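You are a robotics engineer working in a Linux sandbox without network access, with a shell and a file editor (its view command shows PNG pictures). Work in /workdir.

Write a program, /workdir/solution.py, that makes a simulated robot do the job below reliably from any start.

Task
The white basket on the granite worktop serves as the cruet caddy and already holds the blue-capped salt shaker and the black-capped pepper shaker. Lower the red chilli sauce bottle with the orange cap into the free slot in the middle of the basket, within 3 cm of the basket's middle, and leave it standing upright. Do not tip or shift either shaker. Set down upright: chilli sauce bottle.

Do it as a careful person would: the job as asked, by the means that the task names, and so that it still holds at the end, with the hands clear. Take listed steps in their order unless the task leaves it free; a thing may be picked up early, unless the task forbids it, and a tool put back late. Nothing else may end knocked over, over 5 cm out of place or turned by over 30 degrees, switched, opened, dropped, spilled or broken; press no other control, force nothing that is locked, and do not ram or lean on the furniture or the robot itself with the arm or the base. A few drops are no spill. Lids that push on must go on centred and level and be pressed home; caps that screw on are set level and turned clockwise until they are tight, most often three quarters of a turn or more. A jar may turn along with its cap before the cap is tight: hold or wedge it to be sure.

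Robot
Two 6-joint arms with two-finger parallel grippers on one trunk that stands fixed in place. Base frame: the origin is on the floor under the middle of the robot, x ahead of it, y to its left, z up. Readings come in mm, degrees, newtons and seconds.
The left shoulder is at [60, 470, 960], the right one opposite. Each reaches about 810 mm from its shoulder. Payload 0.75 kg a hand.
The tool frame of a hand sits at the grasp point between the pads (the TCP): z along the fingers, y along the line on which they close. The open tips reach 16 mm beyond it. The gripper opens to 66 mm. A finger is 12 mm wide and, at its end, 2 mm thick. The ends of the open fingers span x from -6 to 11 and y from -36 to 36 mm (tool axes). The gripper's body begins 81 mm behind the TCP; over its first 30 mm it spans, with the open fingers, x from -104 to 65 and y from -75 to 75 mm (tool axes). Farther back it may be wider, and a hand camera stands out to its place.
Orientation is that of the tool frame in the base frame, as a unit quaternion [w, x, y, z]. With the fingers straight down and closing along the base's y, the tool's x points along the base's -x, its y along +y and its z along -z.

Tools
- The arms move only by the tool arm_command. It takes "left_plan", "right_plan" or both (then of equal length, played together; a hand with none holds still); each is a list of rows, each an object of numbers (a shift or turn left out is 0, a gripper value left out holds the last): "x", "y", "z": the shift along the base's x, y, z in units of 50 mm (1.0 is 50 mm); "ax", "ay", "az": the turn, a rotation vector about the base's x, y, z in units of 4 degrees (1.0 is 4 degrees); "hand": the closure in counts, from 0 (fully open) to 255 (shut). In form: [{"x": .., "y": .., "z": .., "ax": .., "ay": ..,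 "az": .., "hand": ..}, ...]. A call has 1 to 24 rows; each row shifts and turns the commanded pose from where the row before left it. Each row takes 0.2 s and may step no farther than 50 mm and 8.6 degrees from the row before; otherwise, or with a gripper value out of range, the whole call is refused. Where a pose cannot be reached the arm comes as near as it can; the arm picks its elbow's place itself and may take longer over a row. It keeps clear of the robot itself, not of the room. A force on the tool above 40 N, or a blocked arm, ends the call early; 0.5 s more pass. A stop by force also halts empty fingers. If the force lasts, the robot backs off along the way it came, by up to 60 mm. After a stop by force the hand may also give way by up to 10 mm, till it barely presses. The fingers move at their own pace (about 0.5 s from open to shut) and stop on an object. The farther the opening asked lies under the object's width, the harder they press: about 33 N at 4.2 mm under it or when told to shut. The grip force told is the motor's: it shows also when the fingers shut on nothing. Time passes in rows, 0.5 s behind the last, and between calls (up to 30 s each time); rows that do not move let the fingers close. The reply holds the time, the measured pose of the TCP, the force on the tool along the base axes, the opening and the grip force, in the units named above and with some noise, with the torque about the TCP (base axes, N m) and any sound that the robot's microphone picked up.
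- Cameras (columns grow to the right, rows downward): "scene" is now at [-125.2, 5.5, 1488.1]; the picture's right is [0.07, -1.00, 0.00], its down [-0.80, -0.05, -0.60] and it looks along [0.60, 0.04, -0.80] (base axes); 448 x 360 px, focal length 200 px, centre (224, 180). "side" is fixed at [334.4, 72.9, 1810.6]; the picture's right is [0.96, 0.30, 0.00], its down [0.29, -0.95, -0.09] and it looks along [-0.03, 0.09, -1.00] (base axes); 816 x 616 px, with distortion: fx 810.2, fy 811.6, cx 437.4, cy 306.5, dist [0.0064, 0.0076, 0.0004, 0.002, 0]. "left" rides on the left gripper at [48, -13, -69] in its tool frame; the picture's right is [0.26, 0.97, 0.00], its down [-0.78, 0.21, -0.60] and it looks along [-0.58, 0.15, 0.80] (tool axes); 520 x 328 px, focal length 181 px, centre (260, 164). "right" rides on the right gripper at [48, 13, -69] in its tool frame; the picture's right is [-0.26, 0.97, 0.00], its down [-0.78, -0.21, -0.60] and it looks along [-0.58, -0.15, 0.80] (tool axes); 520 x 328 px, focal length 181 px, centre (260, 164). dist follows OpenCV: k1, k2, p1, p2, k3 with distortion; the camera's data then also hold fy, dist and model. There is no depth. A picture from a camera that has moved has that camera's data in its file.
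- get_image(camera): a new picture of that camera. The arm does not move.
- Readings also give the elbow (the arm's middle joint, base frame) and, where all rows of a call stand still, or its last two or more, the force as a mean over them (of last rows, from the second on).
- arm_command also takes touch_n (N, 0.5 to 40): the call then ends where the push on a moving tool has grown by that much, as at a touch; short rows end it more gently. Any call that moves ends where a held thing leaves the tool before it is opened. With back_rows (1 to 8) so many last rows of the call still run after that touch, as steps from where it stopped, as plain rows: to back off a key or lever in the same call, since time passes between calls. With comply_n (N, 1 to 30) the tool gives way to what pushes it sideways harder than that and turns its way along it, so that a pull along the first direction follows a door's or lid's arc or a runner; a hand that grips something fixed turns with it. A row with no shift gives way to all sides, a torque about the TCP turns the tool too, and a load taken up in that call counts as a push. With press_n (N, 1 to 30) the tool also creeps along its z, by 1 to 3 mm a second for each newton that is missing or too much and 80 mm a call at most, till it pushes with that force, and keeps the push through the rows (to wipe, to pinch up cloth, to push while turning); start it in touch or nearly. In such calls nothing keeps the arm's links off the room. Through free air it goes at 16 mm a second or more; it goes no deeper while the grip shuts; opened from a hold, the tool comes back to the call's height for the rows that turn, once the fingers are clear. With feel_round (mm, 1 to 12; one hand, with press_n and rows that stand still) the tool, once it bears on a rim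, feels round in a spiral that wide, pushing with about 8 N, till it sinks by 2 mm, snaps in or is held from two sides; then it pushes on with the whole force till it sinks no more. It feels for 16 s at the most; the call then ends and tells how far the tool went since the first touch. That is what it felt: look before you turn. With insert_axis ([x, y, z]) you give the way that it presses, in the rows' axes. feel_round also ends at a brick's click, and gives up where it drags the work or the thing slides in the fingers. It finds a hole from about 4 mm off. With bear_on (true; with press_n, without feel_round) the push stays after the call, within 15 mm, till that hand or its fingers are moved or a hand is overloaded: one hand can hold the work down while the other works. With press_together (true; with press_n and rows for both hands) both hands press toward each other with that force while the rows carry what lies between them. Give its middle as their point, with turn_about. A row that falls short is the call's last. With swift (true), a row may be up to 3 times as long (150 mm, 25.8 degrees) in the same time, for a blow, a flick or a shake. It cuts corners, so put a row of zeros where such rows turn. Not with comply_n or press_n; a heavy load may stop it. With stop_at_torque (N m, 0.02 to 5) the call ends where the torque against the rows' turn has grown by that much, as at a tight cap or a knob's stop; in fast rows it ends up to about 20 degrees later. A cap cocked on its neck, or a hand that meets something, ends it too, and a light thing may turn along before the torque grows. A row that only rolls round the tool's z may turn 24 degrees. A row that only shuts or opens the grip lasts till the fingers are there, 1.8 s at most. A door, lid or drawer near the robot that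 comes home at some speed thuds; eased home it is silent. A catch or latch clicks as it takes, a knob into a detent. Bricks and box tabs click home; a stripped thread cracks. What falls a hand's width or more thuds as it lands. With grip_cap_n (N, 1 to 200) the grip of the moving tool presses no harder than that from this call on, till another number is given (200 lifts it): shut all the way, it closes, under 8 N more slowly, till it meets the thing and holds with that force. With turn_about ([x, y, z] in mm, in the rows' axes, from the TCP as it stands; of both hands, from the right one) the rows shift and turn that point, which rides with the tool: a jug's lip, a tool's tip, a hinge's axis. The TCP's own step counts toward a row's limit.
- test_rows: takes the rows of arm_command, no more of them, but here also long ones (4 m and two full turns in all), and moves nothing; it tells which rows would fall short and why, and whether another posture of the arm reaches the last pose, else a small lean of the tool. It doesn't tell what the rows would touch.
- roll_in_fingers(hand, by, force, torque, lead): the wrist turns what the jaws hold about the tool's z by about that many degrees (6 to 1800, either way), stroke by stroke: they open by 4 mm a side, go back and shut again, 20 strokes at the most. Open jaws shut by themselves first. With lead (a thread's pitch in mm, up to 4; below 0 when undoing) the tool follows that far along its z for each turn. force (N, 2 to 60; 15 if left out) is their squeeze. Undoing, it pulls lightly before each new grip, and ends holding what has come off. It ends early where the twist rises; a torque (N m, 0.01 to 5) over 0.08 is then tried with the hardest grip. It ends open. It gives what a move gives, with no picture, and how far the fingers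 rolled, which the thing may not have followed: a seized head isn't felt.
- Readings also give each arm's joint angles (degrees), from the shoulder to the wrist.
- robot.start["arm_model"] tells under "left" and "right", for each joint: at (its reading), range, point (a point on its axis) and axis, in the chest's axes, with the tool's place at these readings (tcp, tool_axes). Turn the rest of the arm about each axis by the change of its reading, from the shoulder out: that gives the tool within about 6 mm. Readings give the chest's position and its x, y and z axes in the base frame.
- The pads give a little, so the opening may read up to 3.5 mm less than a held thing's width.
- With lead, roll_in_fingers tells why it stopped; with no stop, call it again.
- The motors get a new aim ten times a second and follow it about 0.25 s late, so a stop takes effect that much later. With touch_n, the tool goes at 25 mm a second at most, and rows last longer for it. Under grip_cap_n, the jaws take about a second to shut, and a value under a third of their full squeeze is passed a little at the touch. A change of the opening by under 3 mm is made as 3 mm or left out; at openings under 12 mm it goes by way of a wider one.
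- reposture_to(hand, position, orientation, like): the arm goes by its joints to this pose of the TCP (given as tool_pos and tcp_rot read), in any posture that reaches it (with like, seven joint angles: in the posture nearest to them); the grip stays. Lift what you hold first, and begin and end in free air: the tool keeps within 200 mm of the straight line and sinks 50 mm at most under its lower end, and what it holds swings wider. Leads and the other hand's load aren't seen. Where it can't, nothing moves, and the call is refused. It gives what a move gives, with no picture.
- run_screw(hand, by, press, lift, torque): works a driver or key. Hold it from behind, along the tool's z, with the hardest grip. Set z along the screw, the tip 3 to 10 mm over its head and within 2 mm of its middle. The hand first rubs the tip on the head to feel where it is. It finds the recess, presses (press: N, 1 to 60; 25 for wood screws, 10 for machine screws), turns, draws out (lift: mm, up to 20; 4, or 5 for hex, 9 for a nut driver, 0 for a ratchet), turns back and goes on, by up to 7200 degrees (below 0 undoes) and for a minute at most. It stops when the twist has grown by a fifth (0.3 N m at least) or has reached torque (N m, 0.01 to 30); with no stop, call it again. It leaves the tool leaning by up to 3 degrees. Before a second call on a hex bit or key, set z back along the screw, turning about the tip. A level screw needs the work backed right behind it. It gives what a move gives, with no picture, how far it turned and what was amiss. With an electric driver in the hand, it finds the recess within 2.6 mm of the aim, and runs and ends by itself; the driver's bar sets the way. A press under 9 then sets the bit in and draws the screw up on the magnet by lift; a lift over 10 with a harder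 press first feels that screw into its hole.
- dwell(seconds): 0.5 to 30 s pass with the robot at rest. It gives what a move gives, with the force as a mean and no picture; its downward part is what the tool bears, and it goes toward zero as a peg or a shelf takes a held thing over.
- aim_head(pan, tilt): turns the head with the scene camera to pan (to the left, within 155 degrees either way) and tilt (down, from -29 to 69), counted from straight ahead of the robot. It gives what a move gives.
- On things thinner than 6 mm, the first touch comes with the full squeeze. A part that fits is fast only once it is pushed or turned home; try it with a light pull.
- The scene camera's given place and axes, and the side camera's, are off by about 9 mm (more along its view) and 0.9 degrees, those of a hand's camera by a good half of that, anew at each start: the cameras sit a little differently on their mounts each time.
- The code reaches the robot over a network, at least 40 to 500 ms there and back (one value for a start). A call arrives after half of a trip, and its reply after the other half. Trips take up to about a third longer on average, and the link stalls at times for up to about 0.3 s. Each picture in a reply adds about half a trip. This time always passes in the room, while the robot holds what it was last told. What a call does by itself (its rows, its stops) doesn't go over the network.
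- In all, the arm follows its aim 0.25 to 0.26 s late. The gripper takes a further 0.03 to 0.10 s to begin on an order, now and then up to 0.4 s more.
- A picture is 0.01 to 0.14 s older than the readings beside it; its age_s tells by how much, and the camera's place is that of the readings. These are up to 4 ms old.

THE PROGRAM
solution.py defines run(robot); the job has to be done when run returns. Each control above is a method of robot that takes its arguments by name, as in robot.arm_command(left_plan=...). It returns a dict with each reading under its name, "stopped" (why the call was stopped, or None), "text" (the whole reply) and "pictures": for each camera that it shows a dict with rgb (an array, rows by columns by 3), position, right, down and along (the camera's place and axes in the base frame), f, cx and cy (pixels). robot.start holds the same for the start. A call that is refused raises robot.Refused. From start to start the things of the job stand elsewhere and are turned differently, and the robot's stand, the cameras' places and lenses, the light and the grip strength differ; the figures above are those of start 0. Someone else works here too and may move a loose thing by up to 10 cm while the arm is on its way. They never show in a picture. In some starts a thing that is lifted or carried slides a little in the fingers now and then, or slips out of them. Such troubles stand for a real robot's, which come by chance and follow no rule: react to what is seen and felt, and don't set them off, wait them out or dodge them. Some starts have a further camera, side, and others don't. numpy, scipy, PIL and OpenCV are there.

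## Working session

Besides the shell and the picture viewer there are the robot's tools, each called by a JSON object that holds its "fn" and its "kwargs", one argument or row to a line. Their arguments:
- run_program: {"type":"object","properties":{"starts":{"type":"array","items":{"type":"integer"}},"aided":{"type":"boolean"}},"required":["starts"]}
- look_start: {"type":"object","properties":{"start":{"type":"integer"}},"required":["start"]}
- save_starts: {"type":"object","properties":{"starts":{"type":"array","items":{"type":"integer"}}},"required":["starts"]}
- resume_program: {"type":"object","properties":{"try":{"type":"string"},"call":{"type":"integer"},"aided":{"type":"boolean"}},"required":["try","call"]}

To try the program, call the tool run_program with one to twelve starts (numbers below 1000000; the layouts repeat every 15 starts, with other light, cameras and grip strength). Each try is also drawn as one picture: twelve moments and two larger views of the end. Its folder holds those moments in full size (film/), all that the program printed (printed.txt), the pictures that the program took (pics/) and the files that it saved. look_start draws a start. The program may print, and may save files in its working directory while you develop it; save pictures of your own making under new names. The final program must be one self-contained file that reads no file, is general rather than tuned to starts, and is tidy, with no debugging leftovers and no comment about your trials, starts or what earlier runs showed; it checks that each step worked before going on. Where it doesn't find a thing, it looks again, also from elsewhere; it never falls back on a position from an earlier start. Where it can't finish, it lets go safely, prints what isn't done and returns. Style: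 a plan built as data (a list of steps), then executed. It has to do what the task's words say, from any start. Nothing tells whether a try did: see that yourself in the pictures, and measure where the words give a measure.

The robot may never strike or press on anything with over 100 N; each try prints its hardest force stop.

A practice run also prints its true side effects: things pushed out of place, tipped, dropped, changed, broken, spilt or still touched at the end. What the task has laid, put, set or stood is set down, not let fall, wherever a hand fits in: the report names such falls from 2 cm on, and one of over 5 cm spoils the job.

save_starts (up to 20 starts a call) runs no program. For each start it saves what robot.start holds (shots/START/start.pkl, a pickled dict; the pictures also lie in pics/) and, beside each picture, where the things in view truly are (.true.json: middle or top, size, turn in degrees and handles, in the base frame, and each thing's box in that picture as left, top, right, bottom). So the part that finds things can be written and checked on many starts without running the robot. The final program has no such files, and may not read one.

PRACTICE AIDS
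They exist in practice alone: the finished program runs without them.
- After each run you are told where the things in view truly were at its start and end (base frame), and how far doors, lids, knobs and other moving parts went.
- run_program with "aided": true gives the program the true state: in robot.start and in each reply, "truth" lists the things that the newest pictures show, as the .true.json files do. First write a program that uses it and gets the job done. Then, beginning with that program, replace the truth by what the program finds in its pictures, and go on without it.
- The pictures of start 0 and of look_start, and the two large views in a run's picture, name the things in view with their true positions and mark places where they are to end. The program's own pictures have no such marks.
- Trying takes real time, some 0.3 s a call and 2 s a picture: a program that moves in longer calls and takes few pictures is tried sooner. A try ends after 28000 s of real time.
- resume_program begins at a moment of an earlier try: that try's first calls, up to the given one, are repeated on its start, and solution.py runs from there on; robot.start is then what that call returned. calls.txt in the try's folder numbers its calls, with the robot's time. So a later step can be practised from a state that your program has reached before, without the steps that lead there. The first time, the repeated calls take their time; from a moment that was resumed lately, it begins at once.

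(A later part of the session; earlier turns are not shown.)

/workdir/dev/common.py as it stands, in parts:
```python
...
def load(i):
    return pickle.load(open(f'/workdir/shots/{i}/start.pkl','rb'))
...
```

{"fn": "run_program", "kwargs": {
  "starts": [0],
  "aided": true
}}

```text
start 0: the program ran to its end; ended at 39 s after 46 calls; force stops 0; side effects: none; picture: runs/003_start0/film.png
truly, at the start (base frame, mm): chilli sauce bottle middle [303.0, 102.0, 964.0], turned 86.0 degrees; white basket top [546.0, 195.0, 884.0], turned -90.0 degrees; salt shaker middle [546.0, 270.0, 932.0], turned -90.0 degrees; pepper shaker middle [546.0, 120.0, 932.0], turned -90.0 degrees; lid middle [303.0, 102.0, 1043.0], turned 86.0 degrees; salt flip cap middle [544.0, 270.0, 982.0], turned to -0.0 degrees (shut 0.0, open 125.0); pepper flip cap middle [544.0, 120.0, 982.0], turned to -0.0 degrees (shut 0.0, open 125.0); white basket middle [546.0, 195.0, 925.0], turned -90.0 degrees
truly, at the end (base frame, mm): chilli sauce bottle middle [540.0, 197.0, 968.0], turned 121.0 degrees; salt shaker middle [546.0, 270.0, 932.0], turned -90.0 degrees; pepper shaker middle [546.0, 120.0, 932.0], turned -90.0 degrees; lid middle [540.0, 197.0, 1047.0], turned 121.0 degrees; salt flip cap middle [544.0, 270.0, 982.0], turned to -0.0 degrees (shut 0.0, open 125.0); pepper flip cap middle [544.0, 120.0, 982.0], turned to -0.0 degrees (shut 0.0, open 125.0); white basket middle [546.0, 195.0, 925.0], turned -90.0 degrees; yellow plate middle [480.0, -420.0, 895.0], turned -90.0 degrees; lemon reamer middle [480.0, -615.0, 915.0], turned -90.0 degrees; lid middle [745.0, 495.0, 1102.0], turned -95.0 degrees; oats jar middle [745.0, 495.0, 996.0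], turned -95.0 degrees; steel scourer middle [375.0, -685.0, 896.0], turned -90.0 degrees; tap spout middle [668.0, -239.0, 968.0], turned to 0.0 degrees (shut -25.0, open 20.0); tap lever middle [740.0, -330.0, 997.0], turned to -0.0 degrees (shut 0.0, open 28.0)
truly, parts that move: salt flip cap turns from 0 (shut) to 125 (open) degrees: -0 at the start, -0 to -0 on the way, -0 at the end; pepper flip cap turns from 0 (shut) to 125 (open) degrees: -0 at the start, -0 to -0 on the way, -0 at the end; tap spout turns from -25 (shut) to 20 (open) degrees: 0 at the start, 0 to 0 on the way, 0 at the end; tap lever turns from 0 (shut) to 28 (open) degrees: -0 at the start, -0 to -0 on the way, -0 at the end
-2.   2.8  8.8] [-1.1 -0.7 -0.2]
## near2 t 13.0 stop None [] pos [274.9, 144.5, 1033.5] F [-4.0, 1.3, 5.2] T [0.43, 0.18, -0.01] open 65.9 0.0 [56.3, -18.3, 0.0, 125.5, 1.1, 28.0, -1.2]
     err [-0.5  0.8 -1.5] [-0.   0.2 -0.3]
     [303.0, 102.0, 964.0] 0
## in t 15.4 stop None [] pos [303.4, 103.5, 1021.2] F [-6.1, 9.7, -1.5] T [0.33, 0.26, 0.05] open 65.9 0.1 [56.6, -7.9, 0.0, 117.8, -0.8, 25.7, 0.8]
     err [ 0.4  1.5 -3.8] [0.5 0.1 0.4]
## in2 t 16.6 stop None [] pos [303.7, 100.5, 1025.1] F [-5.5, 6.2, -2.4] T [0.05, -0.05, -0.01] open 65.9 0.3 [56.6, -7.8, 0.0, 117.0, -0.1, 25.9, 0.0]
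     err [ 0.7 -1.5  0.1] [ 0.1  0.1 -0. ]
     [303.0, 102.0, 964.0] 0
## shut t 18.5 stop None [] pos [304.4, 99.6, 1026.4] F [-1.9, 1.2, 3.9] T [0.46, 0.2, -0.01] open 32.4 30.2 [56.6, -7.8, 0.0, 116.9, -0.1, 25.6, -0.1]
     [302.0, 103.0, 964.0] 0
## lift t 21.7 stop None [] pos [305.2, 97.9, 1131.4] F [0.3, -1.7, -10.8] T [-0.28, -0.29, 0.0] open 25.4 32.1 [56.6, -9.3, 0.0, 96.9, -0.1, 49.7, 0.1]
     err [  2.2  -4.1 -18.6] [1.8 1.3 0.1]
     [299.0, 106.0, 1063.0] 2
## over t 26.6 stop None [] pos [542.6, 196.9, 1160.4] F [-16.3, 7.7, -13.3] T [-0.26, -0.32, -0.01] open 25.4 31.9 [29.4, 11.2, 0.0, 68.0, 0.3, 54.9, -0.5]
     err [-3.4  1.9 10.4] [-0.4 -0.9 -0.3]
## over2 t 27.8 stop None [] pos [546.4, 195.5, 1152.4] F [-8.8, 4.4, -6.2] T [-0.11, -0.24, -0.06] open 25.4 32.3 [29.4, 12.0, 0.0, 68.0, 0.1, 54.6, -0.2]
     err [0.4 0.5 2.4] [-0.2 -0.3 -0. ]
     [540.0, 198.0, 1084.0] 4
## down t 31.1 stop None [] pos [546.8, 195.4, 1057.4] F [5.5, -2.3, 3.6] T [0.14, 0.47, -0.01] open 25.4 33.0 [29.4, 12.1, 0.0, 86.0, 0.1, 37.1, -0.1]
     err [ 0.8  0.4 -2.6] [0.  0.1 0.1]
     [540.0, 198.0, 989.0] 4
## touch t 33.7 stop stopped in row 8 (left hand): the force on the tool changed by as much as was asked; the commanded pose now lies on the row's line, as far along as the tool got [] pos [545.0, 196.8, 1037.5] F [-9.9, 4.8, -5.3] T [-0.2, -0.4, -0.03] open 25.4 32.1 [29.4, 12.2, 0.0, 89.7, -0.1, 33.1, 0.1]
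     err [-1.   1.8 22.5] [0.  0.  0.2]
     [537.0, 200.0, 969.0] 3
## open t 36.5 stop None [] pos [545.0, 197.1, 1037.5] F [-0.3, 1.2, -0.3] T [-0.09, 0.03, -0.02] open 65.5 0.1 [29.4, 12.3, 0.0, 89.6, -0.3, 33.2, 0.1]
     [540.0, 197.0, 968.0] 0
## back t 38.6 stop None [] pos [481.0, 231.8, 1092.8] F [12.9, -7.0, 2.2] T [-0.22, -0.3, 0.0] open 65.5 0.1 [29.6, -2.8, 0.0, 98.1, -0.6, 40.2, 0.6]
     err [ 5.6 -4.7 -4.7] None
     [540.0, 197.0, 968.0] 0
```

```bash
cd /workdir; ls runs/003_start0 runs/003_start0/pics | head -30; head -c 3500 runs/003_start0/printed.txt; cat runs/003_start0/calls.txt | head -12; python3 -c "
import pickle, numpy as np, cv2
from PIL import Image
L=pickle.load(open('runs/003_start0/log.pkl','rb'))
ims=[]
for t,r in L:
    if t.endswith('_left'):
        im=r['pictures']['left']['rgb'].copy(); cv2.putText(im,t,(5,20),0,0.6,(0,255,255),2); ims.append(im)
while len(ims)%3: ims.append(ims[0]*0)
Image.fromarray(np.vstack([np.hstack(ims[r*3:r*3+3]) for r in range(len(ims)//3)])).save('dev/m.png')
"
```

```text
runs/003_start0:
calls.txt
film
film.png
log.pkl
pics
printed.txt
solution.py

runs/003_start0/pics:
000_left.json
000_left.png
000_right.json
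000_right.png
000_scene.json
000_scene.png
000_side.json
000_side.png
005_left.json
005_left.png
006_scene.json
006_scene.png
007_side.json
007_side.png
011_left.json
011_left.png
012_scene.json
012_scene.png
013_side.json
013_side.png
## start t 0.0 stop None ['scene', 'right', 'left', 'side'] pos [309.9, 281.9, 1122.9] F [-0.5, 0.2, -0.1] T [0.0, 0.0, -0.01] open 65.9 0.0 [37.0, -7.5, 0.0, 86.5, 0.0, 101.6, 36.9]
## right away t 4.0 stop None [] pos [309.7, 281.9, 1123.2] F [-2.2, 1.8, -3.0] T [-0.19, -0.27, 0.03] open 65.9 0.0 [37.0, -7.5, 0.0, 86.4, 0.0, 101.6, 36.9]
     err [5.5 1.4 3.7] None
## up t 5.2 stop None [] pos [308.8, 282.7, 1129.5] F [-7.8, 5.8, -9.1] T [-0.18, -0.31, 0.01] open 65.9 0.0 [37.0, -7.5, 0.0, 85.2, 0.0, 102.8, 36.9]
     err [-0.9  0.8 -0.5] None
## look t 8.5 stop None [] pos [249.5, 185.0, 1101.6] F [6.0, -8.5, 6.7] T [0.41, 0.21, 0.01] open 65.9 0.1 [56.0, -29.7, 0.0, 120.8, 1.0, 44.8, -0.9]
     err [ 1.6 -0.4 -3.4] [ 0.3  0.8 -0.1]
['stopped', 'text', 'taken', 'truth', 'pictures'] taken
['stopped', 'text', 'taken', 'truth', 'pictures'] taken
     [303.0, 102.0, 964.0] 0
['stopped', 'text', 'taken', 'truth', 'pictures'] taken
## look2 t 10.1 stop None [] pos [247.2, 184.6, 1103.8] F [5.9, -4.9, -0.1] T [-0.03, 0.05, -0.03] open 65.9 0.0 [57.0, -30.2, 0.0, 120.8, -0.6, 44.7, 0.6]
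     err [-0.7 -0.8 -1.2] [ 0.4  0.1 -0.1]
## near t 11.8 stop None [] pos [273.4, 146.5, 1043.8] F [0.2, -0.2, 6.8] T [0.29, 0.34, 0.02] open 65.9 0.0 [56.5, -19.8, 0.0, 125.4, 0.4, 28.1, -0.5]
     err [-2.   2.8  8.8] [-1.1 -0.7 -0.2]
## near2 t 13.0 stop None [] pos [274.9, 144.5, 1033.5] F [-4.0, 1.3, 5.2] T [0.43, 0.18, -0.01] open 65.9 0.0 [56.3, -18.3, 0.0, 125.5, 1.1, 28.0, -1.2]
     err [-0.5  0.8 -1.5] [-0.   0.2 -0.3]
     [303.0, 102.0, 964.0] 0
## in t 15.4 stop None [] pos [303.4, 103.5, 1021.2] F [-6.1, 9.7, -1.5] T [0.33, 0.26, 0.05] open 65.9 0.1 [56.6, -7.9, 0.0, 117.8, -0.8, 25.7, 0.8]
     err [ 0.4  1.5 -3.8] [0.5 0.1 0.4]
## in2 t 16.6 stop None [] pos [303.7, 100.5, 1025.1] F [-5.5, 6.2, -2.4] T [0.05, -0.05, -0.01] open 65.9 0.3 [56.6, -7.8, 0.0, 117.0, -0.1, 25.9, 0.0]
     err [ 0.7 -1.5  0.1] [ 0.1  0.1 -0. ]
     [303.0, 102.0, 964.0] 0
## shut t 18.5 stop None [] pos [304.4, 99.6, 1026.4] F [-1.9, 1.2, 3.9] T [0.46, 0.2, -0.01] open 32.4 30.2 [56.6, -7.8, 0.0, 116.9, -0.1, 25.6, -0.1]
     [302.0, 103.0, 964.0] 0
## lift t 21.7 stop None [] pos [305.2, 97.9, 1131.4] F [0.3, -1.7, -10.8] T [-0.28, -0.29, 0.0] open 25.4 32.1 [56.6, -9.3, 0.0, 96.9, -0.1, 49.7, 0.1]
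     err [  2.2  -4.1 -18.6] [1.8 1.3 0.1]
     [299.0, 106.0, 1063.0] 2
## over t 26.6 stop None [] pos [542.6, 196.9, 1160.4] F [-16.3, 7.7, -13.3] T [-0.26, -0.32, -0.01] open 25.4 31.9 [29.4, 11.2, 0.0, 68.0, 0.3, 54.9, -0.5]
     err [-3.4  1.9 10.4] [-0.4 -0.9 -0.3]
## over2 t 27.8 stop None [] pos [546.4, 195.5, 1152.4] F [-8.8, 4.4, -6.2] T [-0.11, -0.24, -0.06] open 25.4 32.3 [29.4, 12.0, 0.0, 68.0, 0.1, 54.6, -0.2]
     err [0.4 0.5 2.4] [-0.2 -0.3 -0. ]
     [540.0, 198.0, 1084.0] 4
## down t 31.1 stop None [] pos [546.8, 195.4, 1057.4] F [5.5, -2.3, 3.6] T [0.14, 0.47, -0.01] open 25.4 33.0 [29.4, 12.1, 0.0, 86.0, 0.1, 37.1, -0.1]
     err [ 0.8  0.4 -2.6] [0.  0.1 0.1]
     [540.0, 198.0, 989.0] 4
## touch t 33.7 stop stopped in row 8 (left hand): the force on the tool changed by as much as was asked; the commanded pose now lies on the row's line, as far along as the tool got [] pos [545.0, 196.8, 1037.5] F [-9.9, 4.8, -5.3] T [-0.2, -0.4, -0.03] open 25.4 32.1 [29.4, 12.2, 0.0, 89.7, -0.1, 33.1, 0.1]
     err [-1.   1.8 22.5] [0.  0.  0.2]
     [537.0, 200.0, 969.0] 3
## open t 36.5 stop None [] pos [545.0, 197.1, 1037.5] F [-0.3, 1.2, -0.3] T [-0.09, 0.031 4.0 s arm_command
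2 5.2 s arm_command
3 8.5 s arm_command
4 8.6 s get_image
5 8.7 s get_image
6 8.8 s get_image
7 10.1 s arm_command
8 11.8 s arm_command
9 13.0 s arm_command
10 13.1 s get_image
11 13.2 s get_image
12 13.3 s get_image
```

View /workdir/dev/m.png

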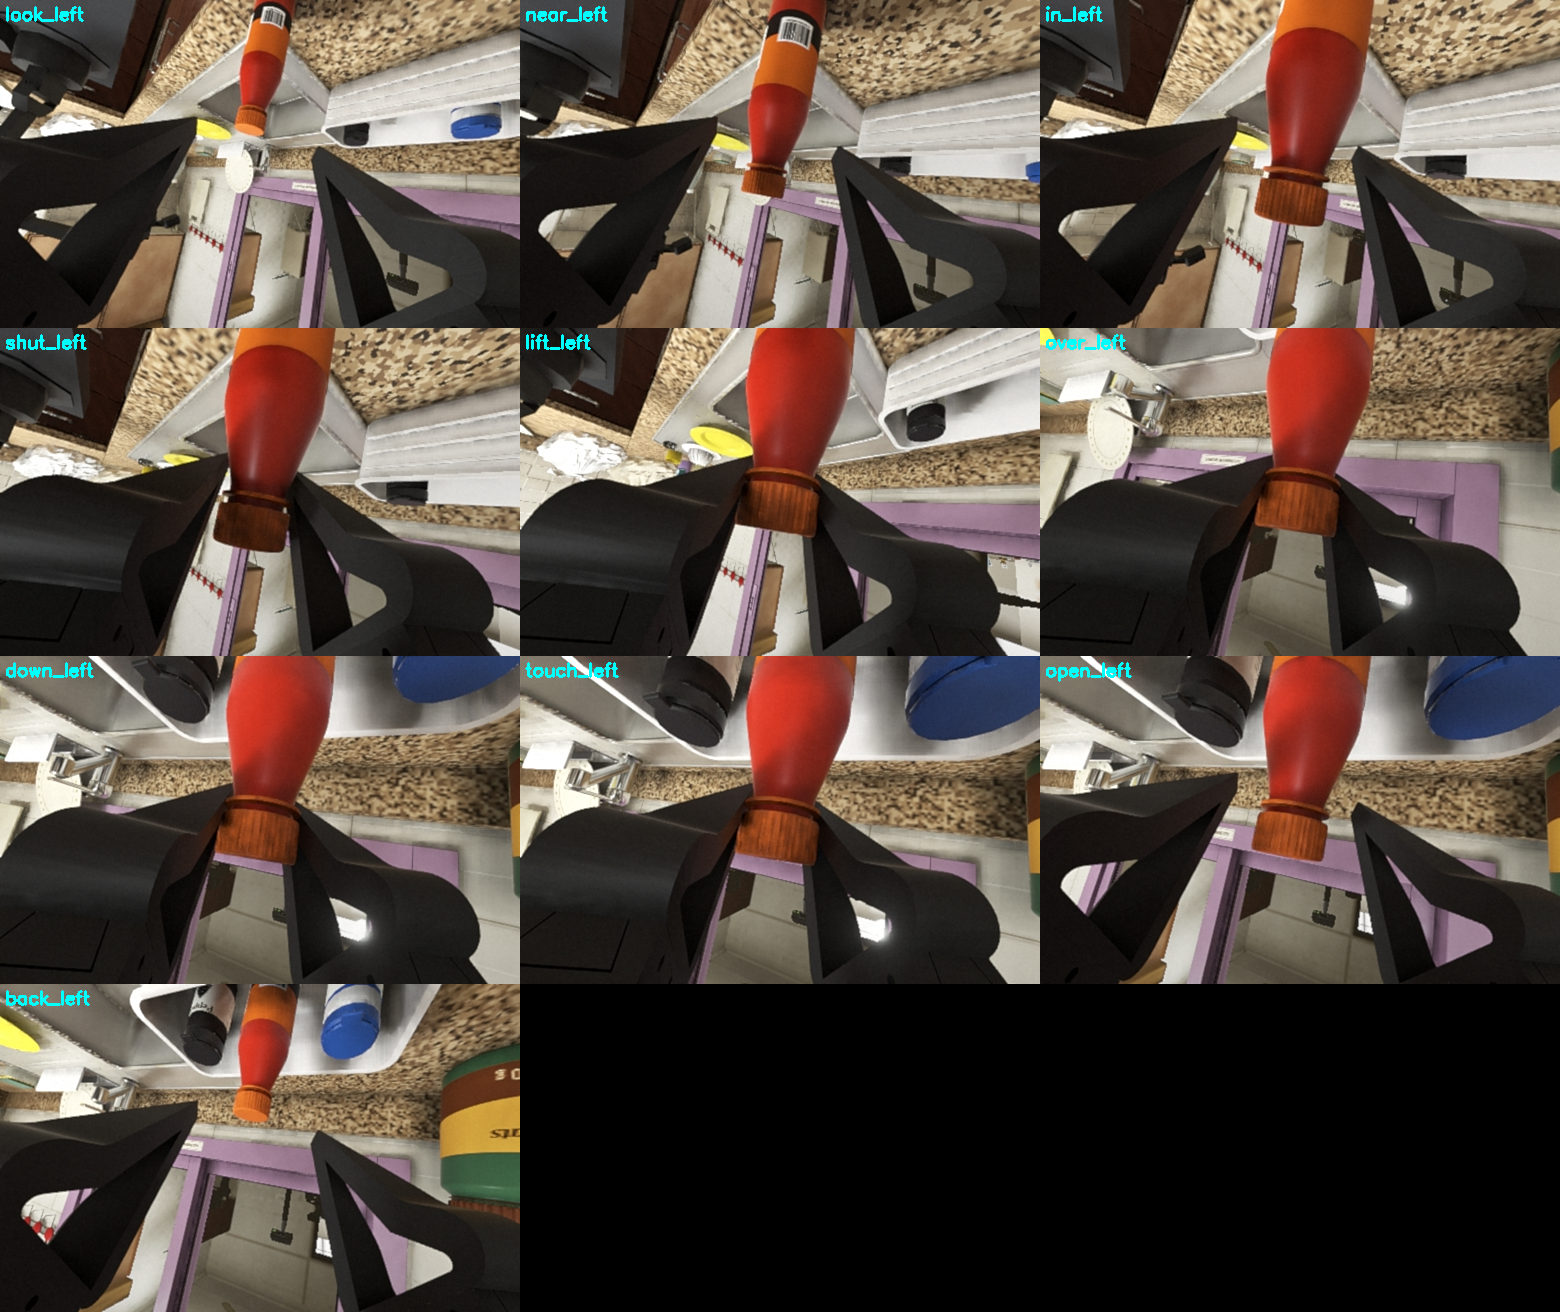

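View /workdir/runs/003_start0/film.png

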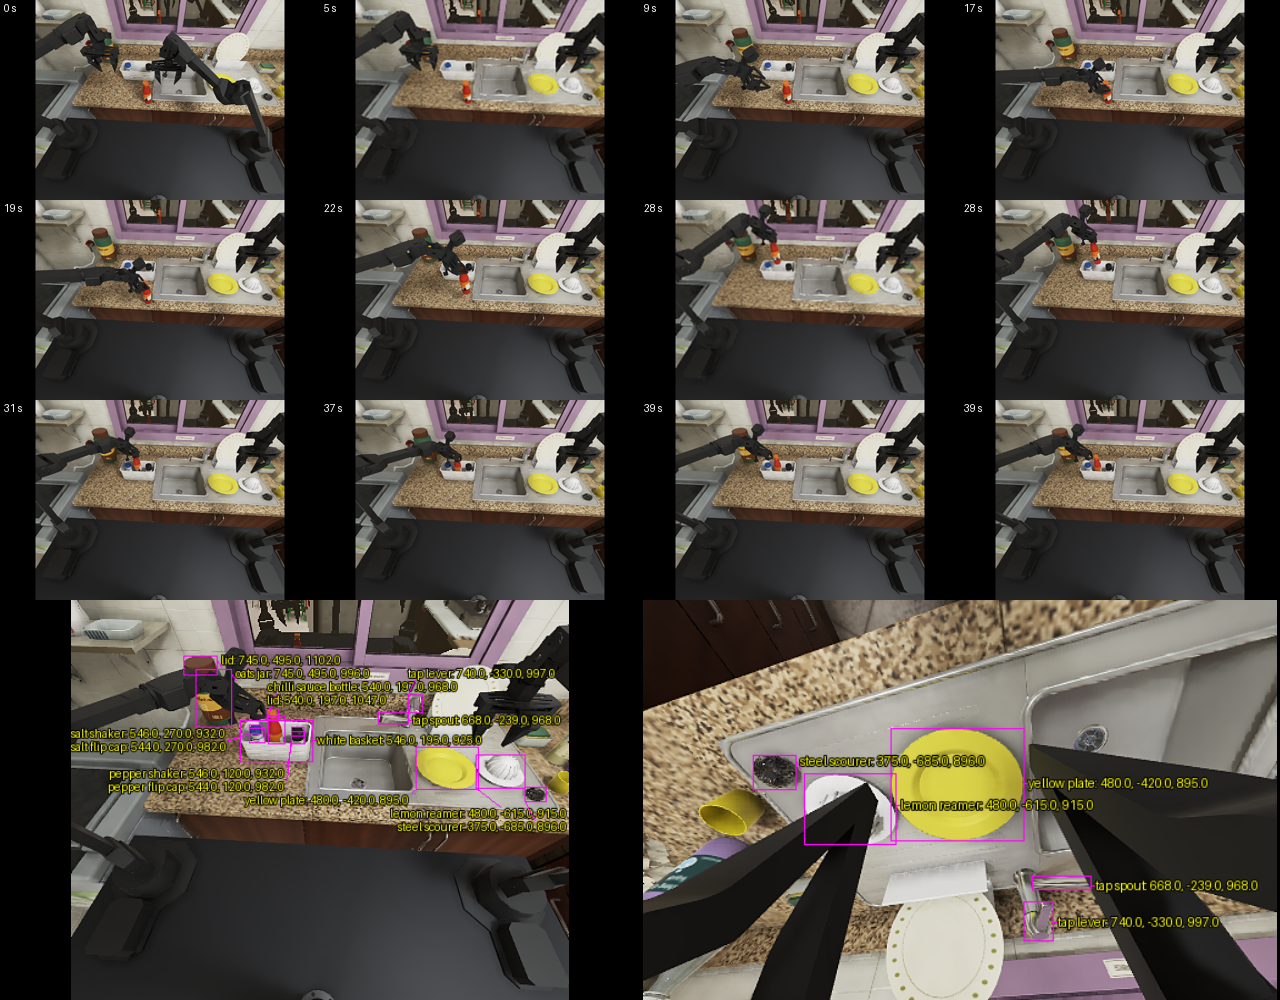

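```bash
cd /workdir; cat > solution.py <<'EOF'
import numpy as np, pickle
from scipy.spatial.transform import Rotation as Rot
SH={'left':np.array([60,470,960.]),'right':np.array([60,-470,960.])}
def quat(q): return Rot.from_quat([q[1],q[2],q[3],q[0]])
def aim(yaw,pitch):
    z=np.array([np.cos(yaw)*np.cos(pitch),np.sin(yaw)*np.cos(pitch),-np.sin(pitch)])
    y=np.array([-np.sin(yaw),np.cos(yaw),0])
    return Rot.from_matrix(np.c_[np.cross(y,z),y,z])
def run(robot):
    log=[]; S={'r':robot.start}; W={}
    def upd(r):
        for o in r.get('truth',[]):
            if 'centre' in o: W[o['name']]=o
    def note(tag,r):
        S['r']=r; log.append((tag,r)); return r
    def go(tag,hand,p,R=None,step=25,hold=2,grip=None,**kw):
        r=S['r']; p0=np.array(r[hand+'_tool_pos']); R0=quat(r[hand+'_tcp_rot'])
        d=np.array(p)-p0; w=np.zeros(3) if R is None else np.degrees((R*R0.inv()).as_rotvec())
        n=int(min(22,max(1,np.ceil(np.linalg.norm(d)/step),np.ceil(np.linalg.norm(w)/6))))
        row=dict(zip(['x','y','z','ax','ay','az'],map(float,np.r_[d/50/n,w/4/n])))
        if grip is not None: row['hand']=grip
        r=robot.arm_command(**{hand+'_plan':[row]*n+[{}]*hold},**kw)
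        r['cmd']=(hand,d,w,np.array(p))
        return note(tag,r)
    def pics(tag,cams=('left','scene')):
        for c in cams:
            r=robot.get_image(camera=c); log.append((tag+'_'+c,r)); upd(r)
    def radial(p):
        y=np.arctan2(*(np.array(p)-SH['left'])[1::-1]); return aim(y,np.radians(45)),np.array([np.cos(y),np.sin(y),0])
    def G(): b=W['chilli sauce bottle']['centre']; return np.array([b[0],b[1],1022.])
    def K(): b=W['white basket']['centre']; return np.array([b[0],b[1],1022.])
    upd(robot.start); note('start',robot.start)
    try:
        if S['r']['right_tool_pos'][1]>-300: go('right away','right',[330,-400,1130])
        p=np.array(S['r']['left_tool_pos']); go('up','left',[p[0],p[1],max(p[2],1130)])
        go('park','left',[300,400,1160])
        note('head',robot.aim_head(pan=15,tilt=45)); pics('park')
        for i in range(3):
            g=G(); Rb,ub=radial(g)
            go('look','left',g-ub*90+[0,0,80],Rb); pics('look')
            if np.linalg.norm(G()-g)>5: continue
            go('near','left',g-ub*45+[0,0,30],Rb); go('near2','left',g-ub*45+[0,0,30],Rb); pics('near')
            if np.linalg.norm(G()-g)<=5: break
        go('in','left',g,Rb,step=12); go('in2','left',g,Rb); pics('in')
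        note('shut',robot.arm_command(left_plan=[{'hand':255}]+[{}]*3)); pics('shut')
        go('lift0','left',g+[0,0,30],Rb,step=15); pics('lift0')
        go('lift','left',g+[0,0,125],Rb,step=15); pics('lift')
        t=K()+[0,0,125]; Rk,uk=radial(t)
        go('over','left',t,Rk,step=15); go('over2','left',t,Rk); pics('over')
        t=K()+[0,0,125]
        go('half','left',t-[0,0,45],Rk,step=10); pics('half')
        go('down','left',t-[0,0,90],Rk,step=10); pics('down')
        r=go('touch','left',t-[0,0,135],Rk,step=5,hold=0,touch_n=5); pics('touch')
        note('open',robot.arm_command(left_plan=[{'hand':0}]+[{}]*3)); pics('open')
        go('back','left',np.array(S['r']['left_tool_pos'])-uk*80+[0,0,60]); pics('back')
    finally:
        pickle.dump(log,open('log.pkl','wb'))
EOF
cat > dev/show.py <<'EOF'
import pickle, sys, numpy as np, glob
for d in sys.argv[1:]:
    L=pickle.load(open(d+'/log.pkl','rb')); print('=====',d)
    last=None
    for t,r in L:
        if 'clock' in r:
            last=r
            if r['stopped'] or 'sound' in r['text']: print('   !',t,r['stopped'],[l for l in r['text'].split('\n') if 'sound' in l])
        if t.endswith('_scene'):
            T={o['name']:o for o in r['truth'] if 'centre' in o}
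            b=T.get('chilli sauce bottle'); k=T.get('white basket')
            print(f"{t[:-6]:6s} tcp",last['left_tool_pos'],'op',last['left_opening'],last['left_gripper_force'],'Fz',last['left_wrist_force'][2],'bot',b and (b['centre'],b['tilt']),'bask',k and k['centre'][:2])
EOF
```

```text
(no output)
```

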